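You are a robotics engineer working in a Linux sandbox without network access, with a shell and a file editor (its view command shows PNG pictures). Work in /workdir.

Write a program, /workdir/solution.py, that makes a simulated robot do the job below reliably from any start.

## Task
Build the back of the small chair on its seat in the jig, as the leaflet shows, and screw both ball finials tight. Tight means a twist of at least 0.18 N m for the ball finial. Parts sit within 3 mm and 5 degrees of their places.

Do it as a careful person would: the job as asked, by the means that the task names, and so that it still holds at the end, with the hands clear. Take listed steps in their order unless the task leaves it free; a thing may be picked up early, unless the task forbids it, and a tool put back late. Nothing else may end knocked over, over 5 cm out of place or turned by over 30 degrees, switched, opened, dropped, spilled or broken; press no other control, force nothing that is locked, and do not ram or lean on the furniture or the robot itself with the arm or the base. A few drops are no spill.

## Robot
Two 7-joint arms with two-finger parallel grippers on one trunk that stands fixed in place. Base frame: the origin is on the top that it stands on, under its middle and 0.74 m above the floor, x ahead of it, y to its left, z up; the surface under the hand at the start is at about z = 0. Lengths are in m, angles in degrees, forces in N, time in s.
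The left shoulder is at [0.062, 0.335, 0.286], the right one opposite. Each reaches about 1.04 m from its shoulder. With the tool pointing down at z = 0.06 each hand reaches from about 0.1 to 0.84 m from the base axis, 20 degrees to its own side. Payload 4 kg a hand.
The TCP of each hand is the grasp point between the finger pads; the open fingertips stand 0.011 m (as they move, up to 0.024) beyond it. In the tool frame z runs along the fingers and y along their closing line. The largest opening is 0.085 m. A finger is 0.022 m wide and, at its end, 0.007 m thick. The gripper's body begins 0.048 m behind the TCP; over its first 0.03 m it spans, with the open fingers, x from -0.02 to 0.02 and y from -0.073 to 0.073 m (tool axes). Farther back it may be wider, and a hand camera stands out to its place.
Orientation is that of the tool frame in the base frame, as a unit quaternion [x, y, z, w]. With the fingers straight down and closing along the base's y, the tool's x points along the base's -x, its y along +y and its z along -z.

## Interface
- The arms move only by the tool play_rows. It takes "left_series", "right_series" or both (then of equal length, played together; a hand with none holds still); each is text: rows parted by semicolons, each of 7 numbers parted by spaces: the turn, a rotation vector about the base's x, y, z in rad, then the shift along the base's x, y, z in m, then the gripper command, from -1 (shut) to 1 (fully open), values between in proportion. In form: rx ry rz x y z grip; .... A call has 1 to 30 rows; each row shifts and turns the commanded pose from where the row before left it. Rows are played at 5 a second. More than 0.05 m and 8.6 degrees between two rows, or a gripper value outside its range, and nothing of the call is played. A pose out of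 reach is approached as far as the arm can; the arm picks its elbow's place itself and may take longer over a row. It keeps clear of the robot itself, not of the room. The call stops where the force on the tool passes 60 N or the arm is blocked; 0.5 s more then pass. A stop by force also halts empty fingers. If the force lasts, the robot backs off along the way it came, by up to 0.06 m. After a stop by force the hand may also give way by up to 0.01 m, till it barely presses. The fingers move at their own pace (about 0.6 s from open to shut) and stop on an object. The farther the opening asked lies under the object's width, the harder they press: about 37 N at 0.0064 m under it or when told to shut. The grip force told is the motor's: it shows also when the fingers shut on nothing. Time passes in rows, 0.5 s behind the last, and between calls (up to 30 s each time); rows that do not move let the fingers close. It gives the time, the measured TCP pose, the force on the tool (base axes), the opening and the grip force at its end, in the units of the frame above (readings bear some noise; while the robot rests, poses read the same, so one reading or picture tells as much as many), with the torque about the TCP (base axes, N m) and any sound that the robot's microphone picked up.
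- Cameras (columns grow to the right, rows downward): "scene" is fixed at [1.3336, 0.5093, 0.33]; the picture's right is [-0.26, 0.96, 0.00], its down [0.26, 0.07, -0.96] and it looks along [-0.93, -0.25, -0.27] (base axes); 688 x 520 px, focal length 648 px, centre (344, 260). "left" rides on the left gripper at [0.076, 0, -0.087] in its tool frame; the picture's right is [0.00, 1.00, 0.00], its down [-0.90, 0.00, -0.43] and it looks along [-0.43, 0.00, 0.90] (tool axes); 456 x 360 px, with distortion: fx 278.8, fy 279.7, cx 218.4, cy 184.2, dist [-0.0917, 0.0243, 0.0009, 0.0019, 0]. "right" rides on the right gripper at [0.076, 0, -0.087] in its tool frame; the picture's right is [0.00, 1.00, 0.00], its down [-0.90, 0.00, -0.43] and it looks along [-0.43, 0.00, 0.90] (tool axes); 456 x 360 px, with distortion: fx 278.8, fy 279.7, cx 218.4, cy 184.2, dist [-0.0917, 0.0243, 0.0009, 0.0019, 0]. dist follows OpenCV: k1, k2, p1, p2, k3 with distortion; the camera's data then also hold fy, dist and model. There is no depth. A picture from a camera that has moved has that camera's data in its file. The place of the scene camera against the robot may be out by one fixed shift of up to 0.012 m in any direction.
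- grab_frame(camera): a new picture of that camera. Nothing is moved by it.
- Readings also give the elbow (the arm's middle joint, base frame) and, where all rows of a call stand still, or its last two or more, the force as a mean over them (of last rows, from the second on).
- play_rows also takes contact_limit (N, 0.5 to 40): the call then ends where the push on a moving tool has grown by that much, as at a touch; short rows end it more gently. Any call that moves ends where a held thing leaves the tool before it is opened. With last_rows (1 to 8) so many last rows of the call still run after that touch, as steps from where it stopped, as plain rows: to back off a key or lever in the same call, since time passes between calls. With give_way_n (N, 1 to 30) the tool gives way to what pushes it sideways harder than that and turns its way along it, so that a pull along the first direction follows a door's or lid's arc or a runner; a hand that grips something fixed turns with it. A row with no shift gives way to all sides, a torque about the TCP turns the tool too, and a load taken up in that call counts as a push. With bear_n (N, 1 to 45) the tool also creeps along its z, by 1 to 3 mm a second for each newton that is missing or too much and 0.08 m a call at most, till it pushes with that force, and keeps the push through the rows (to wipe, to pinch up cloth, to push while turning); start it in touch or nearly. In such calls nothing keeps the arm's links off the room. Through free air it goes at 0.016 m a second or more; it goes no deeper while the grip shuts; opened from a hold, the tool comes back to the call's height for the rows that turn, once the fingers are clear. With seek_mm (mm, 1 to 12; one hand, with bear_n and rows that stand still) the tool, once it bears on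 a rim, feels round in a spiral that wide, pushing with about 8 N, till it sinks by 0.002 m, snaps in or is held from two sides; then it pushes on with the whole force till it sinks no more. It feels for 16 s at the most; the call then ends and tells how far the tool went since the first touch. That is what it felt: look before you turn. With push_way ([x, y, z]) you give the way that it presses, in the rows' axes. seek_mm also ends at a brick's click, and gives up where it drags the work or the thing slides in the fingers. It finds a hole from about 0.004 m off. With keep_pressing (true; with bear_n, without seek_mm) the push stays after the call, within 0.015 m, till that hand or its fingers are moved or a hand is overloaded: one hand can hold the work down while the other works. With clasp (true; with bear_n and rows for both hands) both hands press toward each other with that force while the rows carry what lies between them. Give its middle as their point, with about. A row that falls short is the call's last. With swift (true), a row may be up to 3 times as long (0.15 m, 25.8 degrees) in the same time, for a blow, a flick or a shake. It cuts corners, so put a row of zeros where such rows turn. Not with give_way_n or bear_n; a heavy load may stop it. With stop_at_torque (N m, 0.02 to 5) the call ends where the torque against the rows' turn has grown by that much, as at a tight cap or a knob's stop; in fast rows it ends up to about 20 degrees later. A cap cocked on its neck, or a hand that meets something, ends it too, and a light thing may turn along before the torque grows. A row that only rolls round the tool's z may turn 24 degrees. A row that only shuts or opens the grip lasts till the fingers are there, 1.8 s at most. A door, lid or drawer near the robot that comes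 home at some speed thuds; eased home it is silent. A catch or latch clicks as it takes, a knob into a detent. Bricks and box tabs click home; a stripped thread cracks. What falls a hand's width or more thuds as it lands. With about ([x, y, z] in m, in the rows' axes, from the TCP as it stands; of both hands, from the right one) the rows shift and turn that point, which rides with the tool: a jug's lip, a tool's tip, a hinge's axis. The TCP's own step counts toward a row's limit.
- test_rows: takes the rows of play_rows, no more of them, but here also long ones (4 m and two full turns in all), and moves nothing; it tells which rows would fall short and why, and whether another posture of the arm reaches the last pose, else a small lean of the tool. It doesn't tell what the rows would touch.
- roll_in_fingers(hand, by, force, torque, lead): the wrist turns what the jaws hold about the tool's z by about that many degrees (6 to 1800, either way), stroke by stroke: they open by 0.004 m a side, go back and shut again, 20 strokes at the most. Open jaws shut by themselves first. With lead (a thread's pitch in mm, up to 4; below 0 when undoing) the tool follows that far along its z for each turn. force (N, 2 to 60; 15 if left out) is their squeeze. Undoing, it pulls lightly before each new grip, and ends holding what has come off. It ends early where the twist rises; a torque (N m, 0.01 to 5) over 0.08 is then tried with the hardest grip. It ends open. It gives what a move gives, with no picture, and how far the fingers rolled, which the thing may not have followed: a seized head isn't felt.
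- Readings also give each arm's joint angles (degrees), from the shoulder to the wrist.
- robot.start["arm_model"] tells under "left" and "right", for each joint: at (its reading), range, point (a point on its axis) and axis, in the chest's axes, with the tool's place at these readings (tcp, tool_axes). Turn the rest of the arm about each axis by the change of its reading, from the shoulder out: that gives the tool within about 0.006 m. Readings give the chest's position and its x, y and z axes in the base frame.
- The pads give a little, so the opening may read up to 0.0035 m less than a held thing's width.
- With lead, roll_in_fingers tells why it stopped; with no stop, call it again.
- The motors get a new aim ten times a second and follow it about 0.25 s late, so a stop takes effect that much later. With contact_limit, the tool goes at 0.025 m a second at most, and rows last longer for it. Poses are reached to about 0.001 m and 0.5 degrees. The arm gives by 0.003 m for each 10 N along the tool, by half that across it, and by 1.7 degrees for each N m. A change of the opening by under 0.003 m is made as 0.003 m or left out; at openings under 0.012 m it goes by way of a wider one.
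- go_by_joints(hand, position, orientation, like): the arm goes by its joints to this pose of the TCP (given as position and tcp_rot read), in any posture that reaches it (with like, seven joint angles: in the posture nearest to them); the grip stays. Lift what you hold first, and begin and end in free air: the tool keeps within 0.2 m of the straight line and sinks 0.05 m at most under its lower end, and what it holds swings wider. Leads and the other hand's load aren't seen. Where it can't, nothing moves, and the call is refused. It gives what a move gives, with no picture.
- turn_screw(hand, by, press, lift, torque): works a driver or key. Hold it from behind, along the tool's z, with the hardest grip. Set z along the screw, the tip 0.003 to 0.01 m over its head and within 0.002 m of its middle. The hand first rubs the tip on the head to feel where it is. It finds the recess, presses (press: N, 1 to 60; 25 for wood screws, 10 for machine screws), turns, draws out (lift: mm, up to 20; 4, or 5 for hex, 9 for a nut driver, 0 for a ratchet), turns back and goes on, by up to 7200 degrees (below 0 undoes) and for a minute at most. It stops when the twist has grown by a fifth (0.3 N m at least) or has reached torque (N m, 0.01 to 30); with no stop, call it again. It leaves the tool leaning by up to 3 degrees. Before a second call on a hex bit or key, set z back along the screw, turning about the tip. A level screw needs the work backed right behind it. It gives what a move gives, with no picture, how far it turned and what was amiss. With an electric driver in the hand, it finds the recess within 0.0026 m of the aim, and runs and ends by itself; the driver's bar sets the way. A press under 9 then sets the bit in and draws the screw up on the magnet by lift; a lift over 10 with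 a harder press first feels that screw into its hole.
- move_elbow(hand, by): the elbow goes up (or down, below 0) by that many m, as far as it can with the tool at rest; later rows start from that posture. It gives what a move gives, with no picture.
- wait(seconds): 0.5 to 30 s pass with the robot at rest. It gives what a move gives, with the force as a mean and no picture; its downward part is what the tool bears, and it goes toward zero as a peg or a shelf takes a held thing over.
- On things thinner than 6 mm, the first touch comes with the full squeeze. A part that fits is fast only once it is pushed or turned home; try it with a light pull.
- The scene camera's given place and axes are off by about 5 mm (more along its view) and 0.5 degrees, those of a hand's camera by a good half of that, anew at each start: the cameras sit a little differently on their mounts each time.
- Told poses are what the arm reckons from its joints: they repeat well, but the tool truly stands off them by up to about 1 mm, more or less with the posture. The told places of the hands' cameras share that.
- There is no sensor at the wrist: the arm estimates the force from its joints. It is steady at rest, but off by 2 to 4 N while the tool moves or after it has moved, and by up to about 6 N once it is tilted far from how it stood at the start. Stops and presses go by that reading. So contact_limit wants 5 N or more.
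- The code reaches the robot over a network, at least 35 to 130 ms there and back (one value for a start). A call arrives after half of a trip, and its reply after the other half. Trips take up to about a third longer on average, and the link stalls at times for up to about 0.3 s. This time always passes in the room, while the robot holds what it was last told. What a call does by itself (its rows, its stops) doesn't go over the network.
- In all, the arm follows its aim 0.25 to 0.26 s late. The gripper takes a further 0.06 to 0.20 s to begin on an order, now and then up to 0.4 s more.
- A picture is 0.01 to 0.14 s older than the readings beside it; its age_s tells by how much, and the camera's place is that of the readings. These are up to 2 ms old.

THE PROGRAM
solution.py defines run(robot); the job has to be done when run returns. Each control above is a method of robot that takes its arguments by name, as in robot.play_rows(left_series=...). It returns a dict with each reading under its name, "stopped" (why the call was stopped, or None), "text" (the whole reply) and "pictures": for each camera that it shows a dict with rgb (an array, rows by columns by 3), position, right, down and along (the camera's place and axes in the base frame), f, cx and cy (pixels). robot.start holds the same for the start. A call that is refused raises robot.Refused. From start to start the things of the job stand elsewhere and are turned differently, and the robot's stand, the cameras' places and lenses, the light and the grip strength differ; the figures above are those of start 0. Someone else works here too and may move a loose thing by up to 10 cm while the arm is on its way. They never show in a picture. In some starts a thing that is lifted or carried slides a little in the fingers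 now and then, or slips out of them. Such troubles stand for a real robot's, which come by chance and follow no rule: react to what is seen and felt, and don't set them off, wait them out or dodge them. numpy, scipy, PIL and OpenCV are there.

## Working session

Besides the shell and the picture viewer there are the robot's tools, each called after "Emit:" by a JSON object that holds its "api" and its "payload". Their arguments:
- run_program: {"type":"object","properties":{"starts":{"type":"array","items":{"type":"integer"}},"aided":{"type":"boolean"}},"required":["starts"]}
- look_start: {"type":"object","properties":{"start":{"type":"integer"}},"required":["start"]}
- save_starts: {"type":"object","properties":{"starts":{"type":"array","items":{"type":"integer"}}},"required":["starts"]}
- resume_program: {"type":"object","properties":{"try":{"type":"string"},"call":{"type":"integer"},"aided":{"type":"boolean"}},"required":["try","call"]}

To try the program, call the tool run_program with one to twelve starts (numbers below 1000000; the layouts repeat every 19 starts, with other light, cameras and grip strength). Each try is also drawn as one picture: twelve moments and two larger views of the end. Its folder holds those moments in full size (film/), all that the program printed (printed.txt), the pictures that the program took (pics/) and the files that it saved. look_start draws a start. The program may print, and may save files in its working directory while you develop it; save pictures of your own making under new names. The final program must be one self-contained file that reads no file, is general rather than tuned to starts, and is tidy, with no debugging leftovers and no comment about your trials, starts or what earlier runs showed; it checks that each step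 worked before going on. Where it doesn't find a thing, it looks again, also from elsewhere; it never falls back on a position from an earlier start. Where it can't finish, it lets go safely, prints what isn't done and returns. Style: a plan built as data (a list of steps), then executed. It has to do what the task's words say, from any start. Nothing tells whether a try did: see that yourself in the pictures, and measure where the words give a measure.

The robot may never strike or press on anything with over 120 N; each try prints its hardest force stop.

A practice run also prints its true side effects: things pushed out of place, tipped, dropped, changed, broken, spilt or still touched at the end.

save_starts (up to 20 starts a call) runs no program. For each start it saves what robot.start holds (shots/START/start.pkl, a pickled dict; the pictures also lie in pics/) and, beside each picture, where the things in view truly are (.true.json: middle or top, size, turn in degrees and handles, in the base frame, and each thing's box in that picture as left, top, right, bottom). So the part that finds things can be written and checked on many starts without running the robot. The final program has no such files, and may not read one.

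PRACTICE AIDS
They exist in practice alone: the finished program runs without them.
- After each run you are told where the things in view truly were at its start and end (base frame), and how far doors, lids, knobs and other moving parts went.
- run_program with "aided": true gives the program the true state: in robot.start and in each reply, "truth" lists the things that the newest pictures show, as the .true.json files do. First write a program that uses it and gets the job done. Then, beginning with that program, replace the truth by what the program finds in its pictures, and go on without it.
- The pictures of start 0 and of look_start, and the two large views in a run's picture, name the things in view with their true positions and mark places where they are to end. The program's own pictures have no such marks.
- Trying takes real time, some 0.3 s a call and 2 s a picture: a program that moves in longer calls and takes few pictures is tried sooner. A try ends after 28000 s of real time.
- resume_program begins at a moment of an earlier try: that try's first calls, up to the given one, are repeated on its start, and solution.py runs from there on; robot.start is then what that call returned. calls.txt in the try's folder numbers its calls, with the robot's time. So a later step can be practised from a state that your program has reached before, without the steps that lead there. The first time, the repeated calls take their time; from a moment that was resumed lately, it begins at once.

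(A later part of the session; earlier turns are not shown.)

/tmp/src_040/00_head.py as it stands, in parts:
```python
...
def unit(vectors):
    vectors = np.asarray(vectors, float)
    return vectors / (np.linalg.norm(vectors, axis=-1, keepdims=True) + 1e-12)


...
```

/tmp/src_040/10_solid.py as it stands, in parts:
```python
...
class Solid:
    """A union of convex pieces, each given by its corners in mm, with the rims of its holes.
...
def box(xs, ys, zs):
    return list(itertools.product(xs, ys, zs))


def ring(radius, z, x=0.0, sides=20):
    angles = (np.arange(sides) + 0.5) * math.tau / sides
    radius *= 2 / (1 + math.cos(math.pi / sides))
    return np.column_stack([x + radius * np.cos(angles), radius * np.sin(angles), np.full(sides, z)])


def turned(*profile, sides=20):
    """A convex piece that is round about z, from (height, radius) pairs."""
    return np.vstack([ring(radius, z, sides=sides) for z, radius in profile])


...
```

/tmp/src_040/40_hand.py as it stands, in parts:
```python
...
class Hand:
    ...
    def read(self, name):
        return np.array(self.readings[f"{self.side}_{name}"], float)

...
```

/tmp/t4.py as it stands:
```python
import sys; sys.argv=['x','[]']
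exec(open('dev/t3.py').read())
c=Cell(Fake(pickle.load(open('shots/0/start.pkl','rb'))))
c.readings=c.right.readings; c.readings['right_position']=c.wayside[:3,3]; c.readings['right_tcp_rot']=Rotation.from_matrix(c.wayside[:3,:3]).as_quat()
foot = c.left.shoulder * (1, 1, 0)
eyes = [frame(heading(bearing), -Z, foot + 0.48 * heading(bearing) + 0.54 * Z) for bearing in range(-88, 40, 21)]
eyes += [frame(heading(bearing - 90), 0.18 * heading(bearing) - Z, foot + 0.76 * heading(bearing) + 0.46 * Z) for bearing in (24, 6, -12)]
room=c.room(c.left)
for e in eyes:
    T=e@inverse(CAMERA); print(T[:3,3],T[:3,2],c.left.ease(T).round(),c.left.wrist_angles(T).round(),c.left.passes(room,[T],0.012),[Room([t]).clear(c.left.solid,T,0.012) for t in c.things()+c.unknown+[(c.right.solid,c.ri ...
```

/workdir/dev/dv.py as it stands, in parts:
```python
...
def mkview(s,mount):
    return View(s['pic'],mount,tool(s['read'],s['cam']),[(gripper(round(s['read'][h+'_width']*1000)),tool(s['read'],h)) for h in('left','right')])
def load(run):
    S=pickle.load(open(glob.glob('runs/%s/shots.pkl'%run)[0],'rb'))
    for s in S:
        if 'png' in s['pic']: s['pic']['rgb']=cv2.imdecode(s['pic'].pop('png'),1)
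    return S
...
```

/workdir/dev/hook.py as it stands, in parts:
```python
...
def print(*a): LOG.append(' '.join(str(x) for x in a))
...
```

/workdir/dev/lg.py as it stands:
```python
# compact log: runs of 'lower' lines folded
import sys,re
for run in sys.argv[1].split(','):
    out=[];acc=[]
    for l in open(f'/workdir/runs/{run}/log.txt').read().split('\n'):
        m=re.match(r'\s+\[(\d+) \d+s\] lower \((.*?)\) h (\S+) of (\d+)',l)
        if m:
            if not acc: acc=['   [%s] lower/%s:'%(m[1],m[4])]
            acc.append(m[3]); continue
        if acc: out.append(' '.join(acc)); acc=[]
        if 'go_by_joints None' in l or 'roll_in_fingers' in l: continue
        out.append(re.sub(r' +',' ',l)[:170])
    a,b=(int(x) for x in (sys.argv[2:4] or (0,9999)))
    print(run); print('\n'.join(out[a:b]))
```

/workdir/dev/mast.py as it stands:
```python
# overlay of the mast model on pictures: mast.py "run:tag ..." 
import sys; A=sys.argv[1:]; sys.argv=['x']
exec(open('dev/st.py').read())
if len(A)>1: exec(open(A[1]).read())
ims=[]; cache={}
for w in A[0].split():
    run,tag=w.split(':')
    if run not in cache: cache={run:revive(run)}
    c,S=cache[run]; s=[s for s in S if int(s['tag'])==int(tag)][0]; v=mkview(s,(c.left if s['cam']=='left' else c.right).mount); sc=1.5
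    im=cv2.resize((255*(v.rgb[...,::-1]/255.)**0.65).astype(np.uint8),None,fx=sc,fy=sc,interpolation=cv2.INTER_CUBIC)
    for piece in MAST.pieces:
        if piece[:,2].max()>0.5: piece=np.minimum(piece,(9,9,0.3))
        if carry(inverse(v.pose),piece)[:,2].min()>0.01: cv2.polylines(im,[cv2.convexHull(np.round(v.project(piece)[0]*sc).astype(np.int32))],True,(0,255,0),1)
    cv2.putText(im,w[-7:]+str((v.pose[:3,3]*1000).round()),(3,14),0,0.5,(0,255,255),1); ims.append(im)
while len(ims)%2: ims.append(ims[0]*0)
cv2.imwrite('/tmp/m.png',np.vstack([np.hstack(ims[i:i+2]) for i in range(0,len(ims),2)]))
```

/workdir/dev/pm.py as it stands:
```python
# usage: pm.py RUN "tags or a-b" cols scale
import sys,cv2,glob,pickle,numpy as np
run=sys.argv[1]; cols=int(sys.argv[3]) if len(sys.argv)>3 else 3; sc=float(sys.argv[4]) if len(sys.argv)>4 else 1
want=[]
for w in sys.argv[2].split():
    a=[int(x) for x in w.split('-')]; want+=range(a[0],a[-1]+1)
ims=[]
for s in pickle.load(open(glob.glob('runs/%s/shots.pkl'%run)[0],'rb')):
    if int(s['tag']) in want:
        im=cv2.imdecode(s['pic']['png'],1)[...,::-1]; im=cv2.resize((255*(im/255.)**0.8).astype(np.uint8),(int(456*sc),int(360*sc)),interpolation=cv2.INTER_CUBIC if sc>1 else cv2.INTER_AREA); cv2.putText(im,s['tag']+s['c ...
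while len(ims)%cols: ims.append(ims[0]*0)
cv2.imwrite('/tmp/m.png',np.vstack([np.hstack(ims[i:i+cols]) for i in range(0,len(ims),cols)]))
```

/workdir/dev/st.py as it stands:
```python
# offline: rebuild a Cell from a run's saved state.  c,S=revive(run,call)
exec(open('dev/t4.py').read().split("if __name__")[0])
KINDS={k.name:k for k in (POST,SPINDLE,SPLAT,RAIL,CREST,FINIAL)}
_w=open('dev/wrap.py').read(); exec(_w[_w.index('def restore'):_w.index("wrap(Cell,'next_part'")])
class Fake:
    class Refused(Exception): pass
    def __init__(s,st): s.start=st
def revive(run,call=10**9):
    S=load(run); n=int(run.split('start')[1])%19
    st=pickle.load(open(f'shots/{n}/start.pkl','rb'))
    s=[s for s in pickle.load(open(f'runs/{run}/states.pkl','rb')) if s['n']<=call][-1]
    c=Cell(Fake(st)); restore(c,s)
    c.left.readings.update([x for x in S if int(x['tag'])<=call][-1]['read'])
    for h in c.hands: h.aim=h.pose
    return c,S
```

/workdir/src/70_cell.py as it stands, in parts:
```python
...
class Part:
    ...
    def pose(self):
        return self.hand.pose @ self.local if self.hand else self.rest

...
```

View /tmp/m.png

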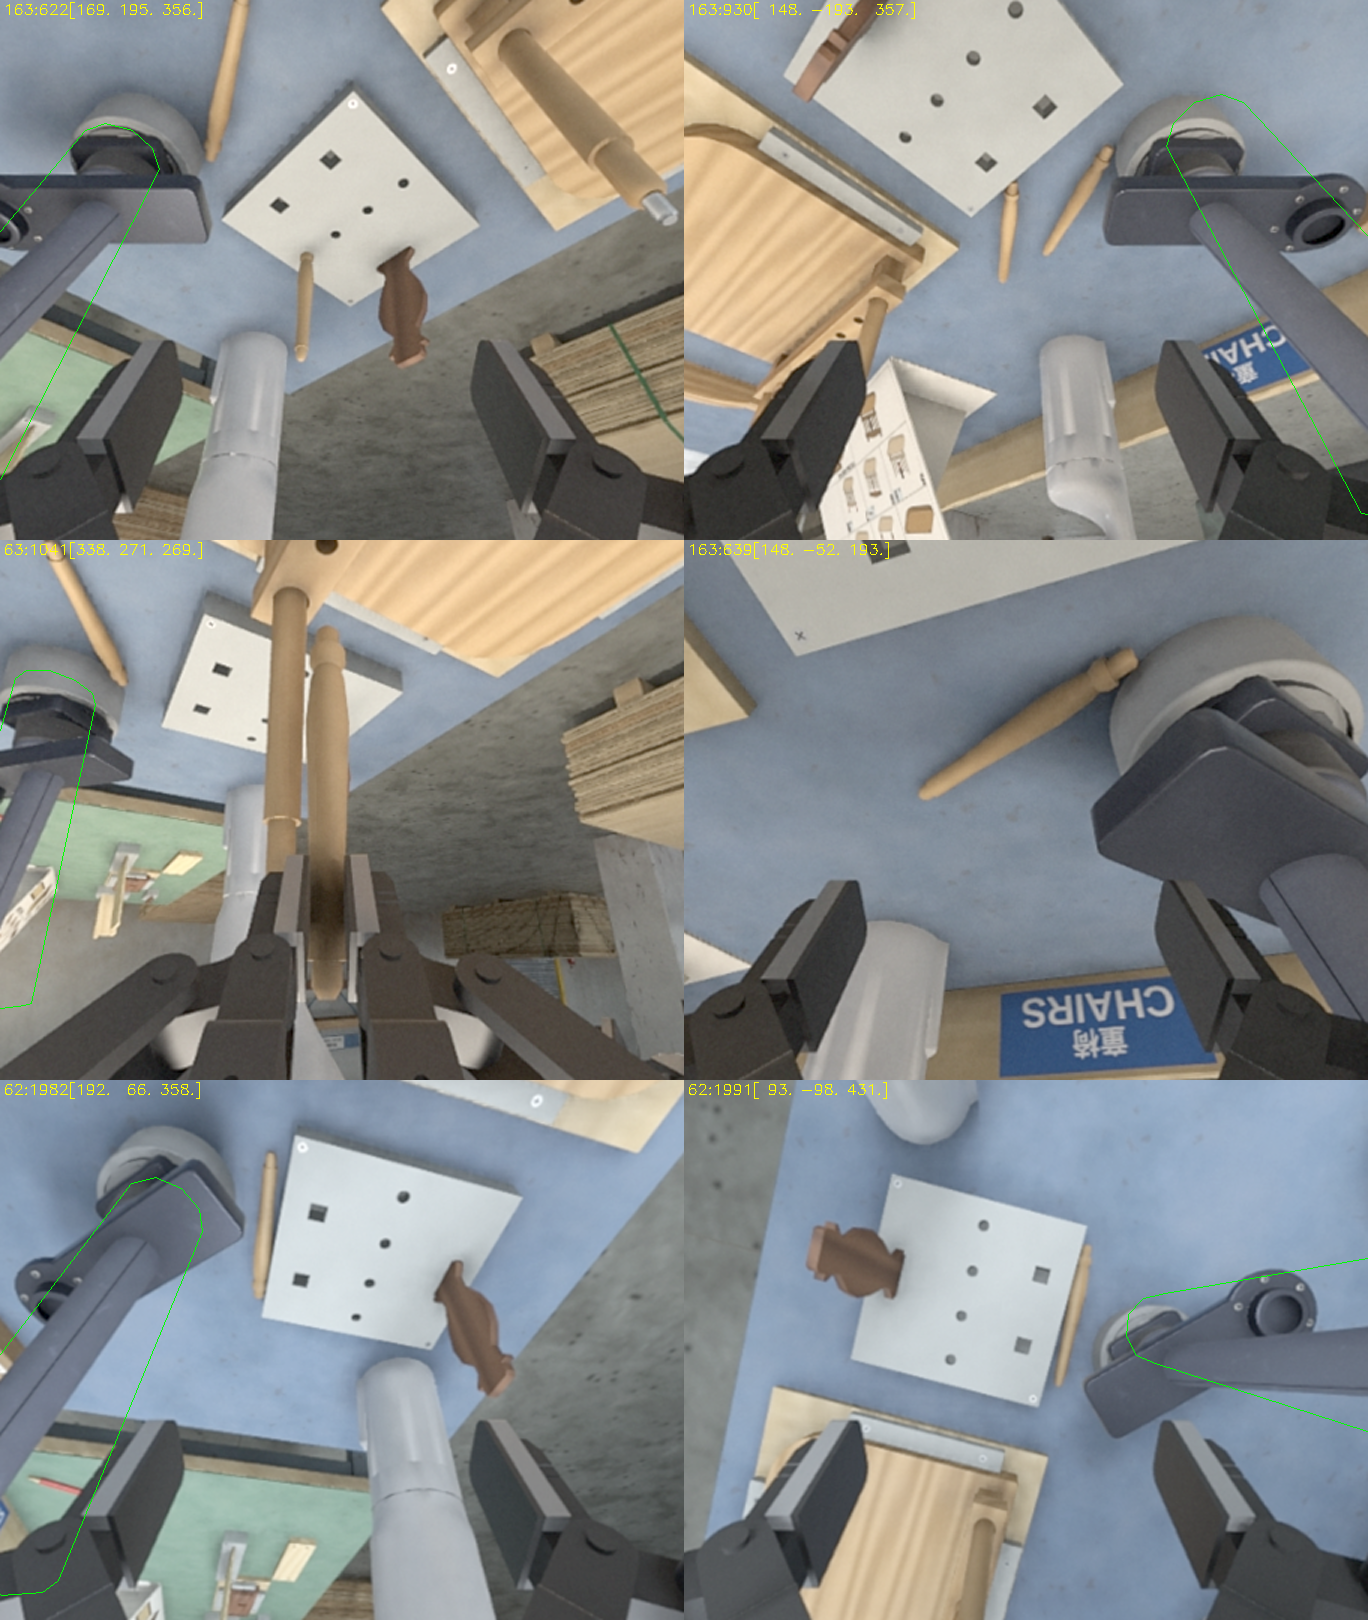

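```bash
cd /workdir; cat > /tmp/a.py <<'E'
import sys; sys.argv=['x']
exec(open('dev/st.py').read())
V={}
for run,tags in (('043_start163',(622,930,1041,639)),('043_start162',(1982,1991))):
    c,S=revive(run)
    for s in S:
        if int(s['tag']) in tags: V[int(s['tag'])]=mkview(s,c.left.mount)
def ray(t,p):
    v=V[t]; return v.pose[:3,3],unit(v.pose[:3,:3]@np.linalg.solve(v.lens,[p[0]/1.5,p[1]/1.5,1]))
def tri(name,*obs):
    R=[ray(*o) for o in obs]; A=[np.eye(3)-np.outer(d,d) for _,d in R]; p=np.linalg.solve(sum(A),sum(a@o for a,(o,_) in zip(A,R)))
    print(name,(p*1000).round(),[round(np.linalg.norm(a@(p-o))*1000,1) for a,(o,_) in zip(A,R)])
def at(t,p,z): o,d=ray(t,p); print(t,p,((o+d*(z-o[2])/d[2])*1000).round())
tri('+y',(622,(205,187)),(930,(421,245))); tri('-y',(622,(211,242)),(930,(426,185)))
tri('pole foot',(622,(97,215)),(930,(528,222)))
tri('ring',(1991,(594,232)),(1982,(50,222)))
tri('162 c1',(1991,(401,312)),(1982,(245,152))); tri('162 c2',(1991,(433,357)),(1982,(196,80))); tri('162 c1b',(1991,(401,312)),(1982,(196,80)));tri('162 c2b',(1991,(433,357)),(1982,(245,152)))
for p in ((638,225),(684,195)): at(930,p,0.14)
for p in ((634,228),(590,190)): at(1991,p,0.135)
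for t,p in ((622,(150,92)),(622,(198,130)),(622,(85,110)),(930,(500,96)),(930,(440,130)),(930,(550,125)),(639,(560,76)),(639,(460,125))): at(t,p,0.0)
tri('pole',(622,(0,290)),(930,(684,380)))
E
OMP_NUM_THREADS=1 python3 /tmp/a.py; python3 - <<'E'
import cv2,numpy as np,pickle
ims=[]
for n in (0,5,9,13,16,17):
    st=pickle.load(open(f'/workdir/shots/{n}/start.pkl','rb')); p=st['pictures']['scene']; im=np.asarray(p['rgb'],np.uint8)[...,::-1]
    def pr(P): d=np.array(P)-p['position']; return np.array([d@p['right'],d@p['down']])/(d@p['along'])*p['f']+(p['cx'],p['cy'])
    x,y=pr((0,0,0.0)).astype(int); im=im.copy()
    for z in np.arange(0,0.8,0.1): cv2.circle(im,tuple(pr((0,0,z)).round().astype(int).tolist()),1,(0,255,0),-1)
    ims.append(cv2.resize(im[0:270,max(x-55,0):max(x-55,0)+110],None,fx=2,fy=2,interpolation=cv2.INTER_CUBIC))
cv2.imwrite('/tmp/m.png',np.hstack(ims))
E
```

```text
+y [ 77.  24. 105.] [np.float64(4.0), np.float64(4.0)]
-y [ 76. -28. 103.] [np.float64(1.5), np.float64(1.5)]
pole foot [ -4.   1. 107.] [np.float64(0.2), np.float64(0.2)]
ring [-87.   2. 105.] [np.float64(2.9), np.float64(2.9)]
162 c1 [ 76. -24. 112.] [np.float64(1.4), np.float64(1.4)]
162 c2 [72. 24. 97.] [np.float64(3.0), np.float64(3.0)]
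162 c1b [61.  4. 41.] [np.float64(14.1), np.float64(14.1)]
162 c2b [ 85.  -3. 156.] [np.float64(13.2), np.float64(13.2)]
930 (638, 225) [-57. -22. 140.]
930 (684, 195) [-73. -45. 140.]
1991 (634, 228) [-93.   2. 135.]
1991 (590, 190) [-79. -37. 135.]
622 (150, 92) [18. 48.  0.]
622 (198, 130) [51. 14.  0.]
622 (85, 110) [-43.  33.   0.]
930 (500, 96) [  1. -49.   0.]
930 (440, 130) [ 46. -19.   0.]
930 (550, 125) [-51. -24.   0.]
639 (560, 76) [ 23. -43.   0.]
639 (460, 125) [46. -3.  0.]
pole [-35.  13. 215.] [np.float64(24.9), np.float64(24.9)]
```

View /tmp/m.png

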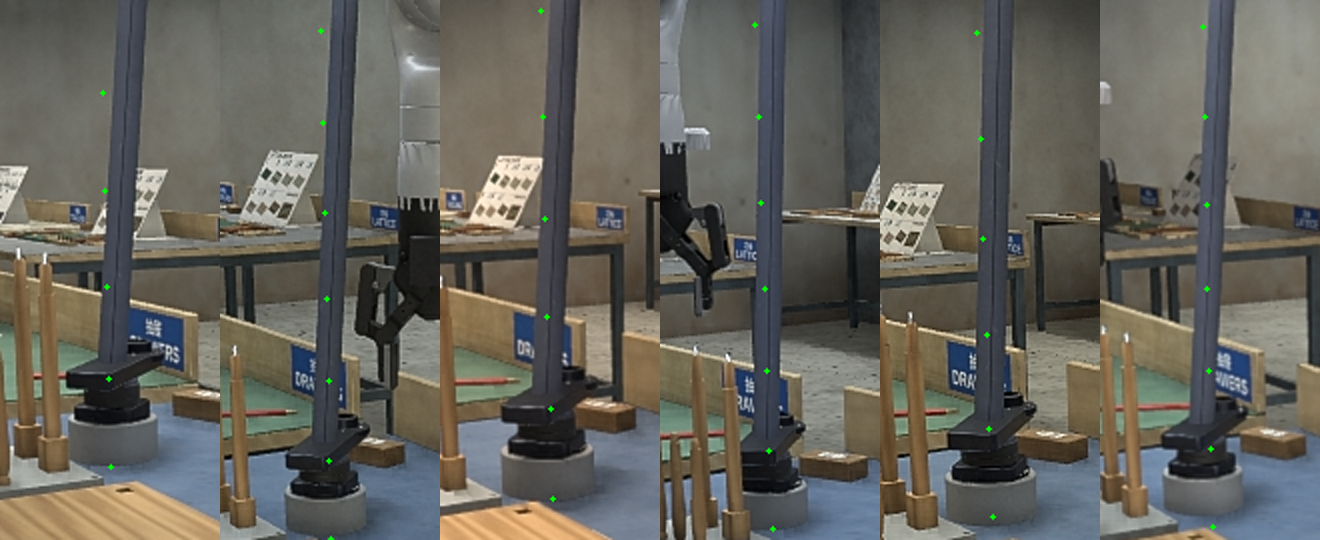

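```bash
cd /workdir; cat > /tmp/m.py <<'E'
MAST = Solid([turned((0, 50), (42, 50)), turned((42, 42), (88, 42)), box((-120, 78), (-28, 28), (88, 110)),
              np.vstack([ring(20, 110, -4), ring(20, 300, -36)])], spacing=8)
E
OMP_NUM_THREADS=1 python3 dev/mast.py "043_start163:622 043_start163:930 043_start163:1041 043_start163:636 043_start162:1982 043_start162:1991" /tmp/m.py; python3 -c "
import cv2; im=cv2.imread('/tmp/m.png'); cv2.imwrite('/tmp/m.png',cv2.resize(im,None,fx=0.75,fy=0.75,interpolation=cv2.INTER_AREA))"
```

```text
(no output)
```

View /tmp/m.png

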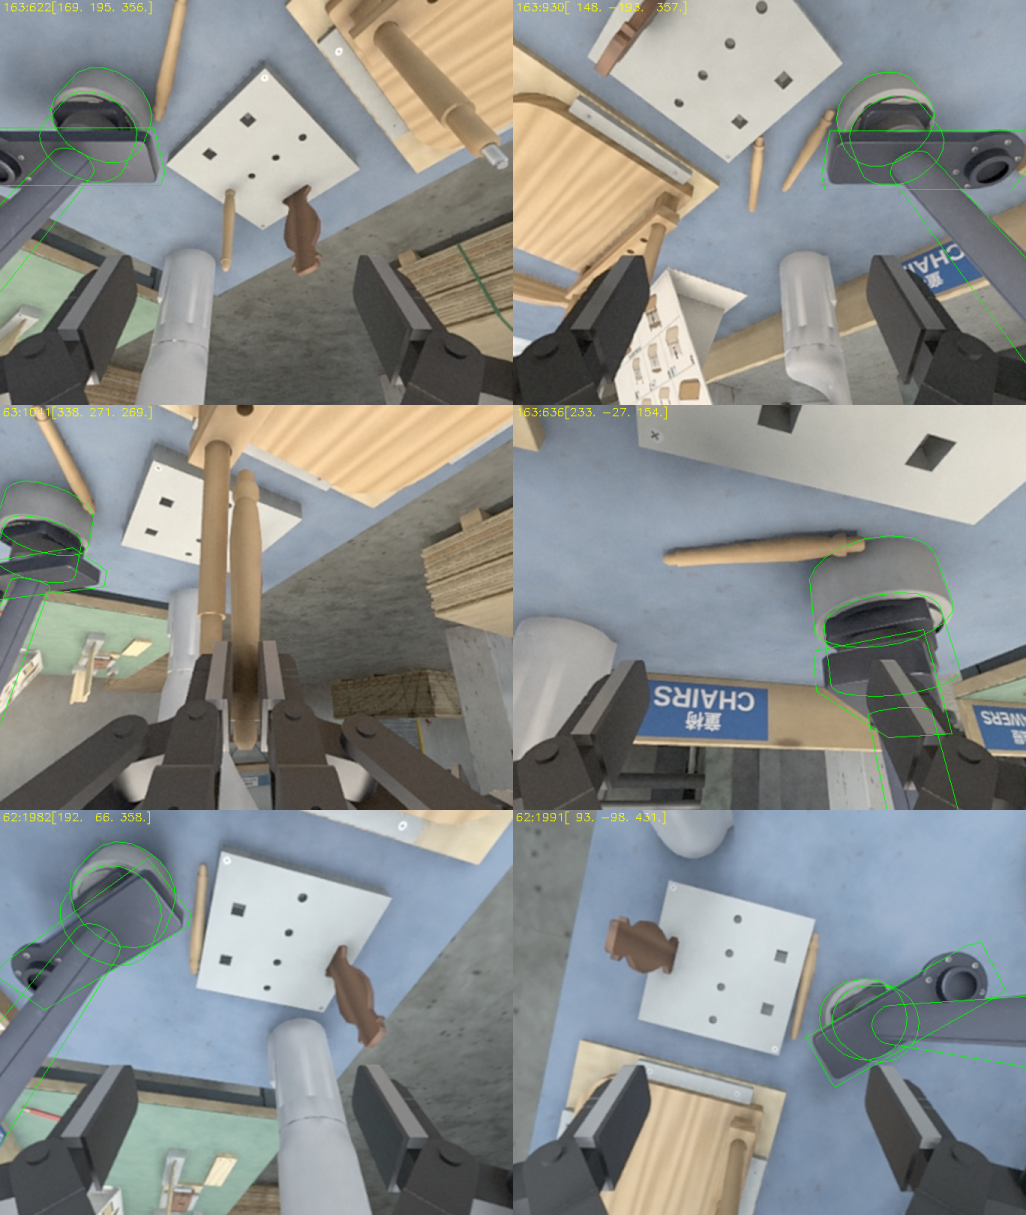

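```bash
cd /workdir; grep -c "hardest press" runs/043_*/log.txt; python3 dev/lg.py 043_start162 | grep -A12 "DROP post lane row 9" | cut -c1-150; python3 dev/lg.py 043_start162 | grep -A26 "DROP lower" | cut -c1-150;  python3 dev/lg.py 043_start162 | grep -A12 "\[1470 " | cut -c1-150; python3 dev/lg.py 043_start166 | grep -A26 "DROP splat" | head -30| cut -c1-150
python3 dev/pm.py 043_start162 "383-398" 3 1; cp /tmp/m.png /tmp/m1.png; python3 dev/pm.py 043_start162 "1078-1095" 3 1; cp /tmp/m.png /tmp/m2.png; python3 dev/pm.py 043_start166 "1113-1128" 3 1; python3 -c "
import cv2,numpy as np; cv2.imwrite('/tmp/m.png',np.vstack([cv2.imread(f)[:360] for f in ('/tmp/m1.png','/tmp/m2.png','/tmp/m.png')]))"
```

```text
runs/043_start162/log.txt:0
runs/043_start163/log.txt:0
runs/043_start164/log.txt:0
runs/043_start165/log.txt:0
runs/043_start166/log.txt:0
runs/043_start167/log.txt:0
runs/043_start168/log.txt:0
runs/043_start169/log.txt:0
runs/043_start170/log.txt:0
runs/043_start171/log.txt:0
DROP post lane row 9 at [-200 93 105] -> [([-92, 106, 46], 90)]
 [224 362s] follow failed 17 goal [0.2 0.03 0.13] [ 0.5 0.5 -0.71] miss [-51.9 -54.4 22.9] 0.4 q [100. 63. -13. 59. 29. 102. 19.] [ 90. 44. -14. 91. 3
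second post: the post slipped out of the fingers
 [248 393s] search post [('0.68', 707), ('0.68', 706), ('0.68', 705)]
 [260 423s] confirm post True q0.71 n590 err[ 1.1 -1.6 0.3] tilt90/91
FOUND post [-92 104 46] up [ 1. 0.05 -0.01]
 [271 440s] nudged post [-92 104 46] -> [-105 97 46]
 [278] move_elbow None : [[1.0, 0.0, 0.0], [0.0, 1.0, 0.0], [0.0, 0.0, 1.0]]
 [283 453s] confirm post True q0.61 n597 err[ 1.7 -2. -0.5] tilt90/92
 [300 486s] nudged post [-92 104 46] -> [-100 117 46]
 [311 497s] confirm post True q0.61 n592 err[-0.6 -0.3 -1.5] tilt90/91
 [315] move_elbow None : [[1.0, 0.0, 0.0], [0.0, 1.0, 0.0], [0.0, 0.0, 1.0]]
 [324 515s] nudged post [-100 111 44] -> [-87 118 44]
DROP lower rail lane row 15 at [253 -17 182] -> [([208, -73, 29], 163)]
 [906 1316s] follow failed 31 goal [0.58 0.25 0.12] [-0. -0. -1.] miss [-26.7 -15. 92.3] 44.8 q [ 21. 42. 12. 99. -12. 41. 40.] [ 28. 32. 27. 84. -15.
lower rail: the lower rail slipped out of the fingers
 [927 1346s] search lower rail [('0.79', 848)]
 [941 1384s] confirm lower rail True q0.78 n632 err[1. 0.3 1.3] tilt163/163
FOUND lower rail [209 -73 30] up [-0.29 -0. -0.96]
 [951 1403s] nudged lower rail [209 -73 30] -> [202 -86 30]
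 [963 1419s] confirm lower rail False q0.41 n572 err[ 4.9 -14.2 1.3] tilt163/163
 [984 1452s] search lower rail [('0.79', 980)]
 [1004 1501s] confirm lower rail True q0.81 n691 err[-1.7 0.8 1.5] tilt163/163
FOUND lower rail [208 -71 31] up [-0.29 0. -0.96]
 [1015 1519s] nudged lower rail [208 -71 31] -> [200 -84 31]
 [1027 1534s] confirm lower rail False q0.44 n558 err[ 2.2 -13.6 1.5] tilt163/163
 [1035] move_elbow None : [[1.0, 0.0, 0.0], [0.0, 1.0, 0.0], [0.0, 0.0, 1.0]]
 [1053 1579s] search lower rail [('0.83', 1005), ('0.69', 991)]
 [1066 1614s] confirm lower rail True q0.74 n660 err[ 3. 0. -0.1] tilt163/163
FOUND lower rail [211 -75 29] up [-0.29 0. -0.96]
 [1077 1637s] nudged lower rail [211 -75 29] -> [211 -90 29]
 [1092 1662s] confirm lower rail True q0.85 n718 err[0.7 0.2 1.3] tilt163/163
 [1104 1688s] nudged lower rail [209 -73 30] -> [209 -88 30]
 [1119 1713s] confirm lower rail True q0.86 n718 err[ 1.2 -0.1 1.1] tilt163/163
 [1126] move_elbow None : [[1.0, 0.0, 0.0], [0.0, 1.0, 0.0], [0.0, 0.0, 1.0]]
 [1132 1736s] nudged lower rail [209 -74 30] -> [204 -60 30]
 [1146 1752s] confirm lower rail True q0.76 n692 err[ 0.2 -0.2 1.2] tilt163/163
 [1154] move_elbow None : [[1.0, 0.0, 0.0], [0.0, 1.0, 0.0], [0.0, 0.0, 1.0]]
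 [1159 1776s] nudged lower rail [209 -68 30] -> [209 -53 30]
 [1173 1790s] confirm lower rail True q0.80 n670 err[0.1 0.7 0.6] tilt163/163
 [1470 2364s] nudged lower rail [209 -67 30] -> [209 -37 30]
 [1483 2378s] confirm lower rail True q0.67 n596 err[-13.2 9.5 -1.8] tilt163/164
 [1483 2378s] hand over lower rail
 [1492 2393s] picked lower rail tilt 16 cost 4.2 open 52 width 30.0
 [1499 2403s] watch q0.72 n131 seen [0.8 1. 0.9] 1.1 err[-13.7 -2. -1.2] tilt135/135
   [1519] lower/0: -0.1
 [1522 2440s] handed over lower rail
 [1541] move_elbow None : [[1.0, 0.0, 0.0], [0.0, 1.0, 0.0], [0.0, 0.0, 1.0]]
 [1542 2474s] confirm lower rail True q0.75 n520 err[0.4 0.1 2.4] tilt90/89
 [1547 2480s] hand over lower rail
 [1558 2501s] picked lower rail tilt 1 cost 1.2 open 42 width 19.9
 [1562] move_elbow None : [[1.0, 0.0, 0.0], [0.0, 1.0, 0.0], [0.0, 0.0, 1.0]]
 [1569 2516s] watch q0.68 n209 seen [-0.8 -2.4 -2.2] 0.2 MOVED err[ 1. 0.5 -0.1] tilt45/45
DROP splat lane row 3 at [-150 -25 85] -> [([-261, -90, 17], 90)]
 [1013 1736s] follow failed 14 goal [0.45 0.12 0.21] [ 0. 0. -1.] miss [-105.9 -105.4 -4.9] 0.1 q [53. 24. -7. 98. 4. 58. 74.] [44. 22. -6. 99. 3. 60.
splat: the splat slipped out of the fingers
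 [1034 1762s] search splat [('0.79', 502)]
 [1045 1774s] confirm splat True q0.72 n434 err[-1.4 -0.6 1.1] tilt90/90
FOUND splat [-262 -90 18] up [-1. 0.01 0. ]
 [1056 1791s] nudged splat [-262 -90 18] -> [-247 -90 18]
 [1070 1806s] confirm splat False q0.32 n421 err[4.3 8. 2.1] tilt88/90
 [1087 1829s] search splat [('0.84', 548), ('0.81', 549)]
 [1100 1844s] confirm splat True q0.74 n426 err[-1.1 -0.8 0.6] tilt88/89
FOUND splat [-257 -92 17] up [-1. 0.04 0.03]
 [1112 1864s] nudged splat [-257 -92 17] -> [-257 -122 17]
 [1126 1879s] confirm splat False q0.19 n323 err[ 20.1 -22. 0.6] tilt88/89
 [1146 1910s] search splat [('0.84', 555)]
 [1159 1925s] confirm splat True q0.72 n428 err[-0.4 -0.4 0.7] tilt88/88
FOUND splat [-257 -93 17] up [-1. 0.05 0.03]
 [1170 1947s] nudged splat [-257 -93 17] -> [-257 -108 17]
 [1184 1962s] confirm splat False q0.24 n303 err[ 9.2 -11. 0.7] tilt88/88
 [1208 1993s] search splat [('0.86', 555), ('0.86', 555)]
 [1225 2014s] confirm splat True q0.75 n411 err[-1.8 -0.1 0.7] tilt88/89
FOUND splat [-257 -92 17] up [-1. 0.05 0.03]
 [1236 2034s] nudged splat [-257 -92 17] -> [-257 -107 17]
 [1250 2048s] confirm splat False q0.24 n302 err[ 9.8 -11.7 -0.3] tilt88/89
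 [1259] move_elbow None : [[1.0, 0.0, 0.0], [0.0, 1.0, 0.0], [0.0, 0.0, 1.0]]
 [1272 2077s] search splat [('0.85', 559)]
 [1284 2090s] confirm splat True q0.71 n422 err[-1. 0.1 0.3] tilt88/88
FOUND splat [-256 -91 17] up [-1. 0.05 0.04]
--
DROP splat lane row 9 at [70 14 97] -> [([-3, -9, 41], 90)]
 [1385 2230s] follow failed 82 goal [0.38 0.19 0.28] [-0.36 0.36 -0.86] miss [ 28.7 -115.6 -139.2] 146.6 q [72. 57. 2. 97. 53. 72. 26.] [71. 45. 7. 99
```

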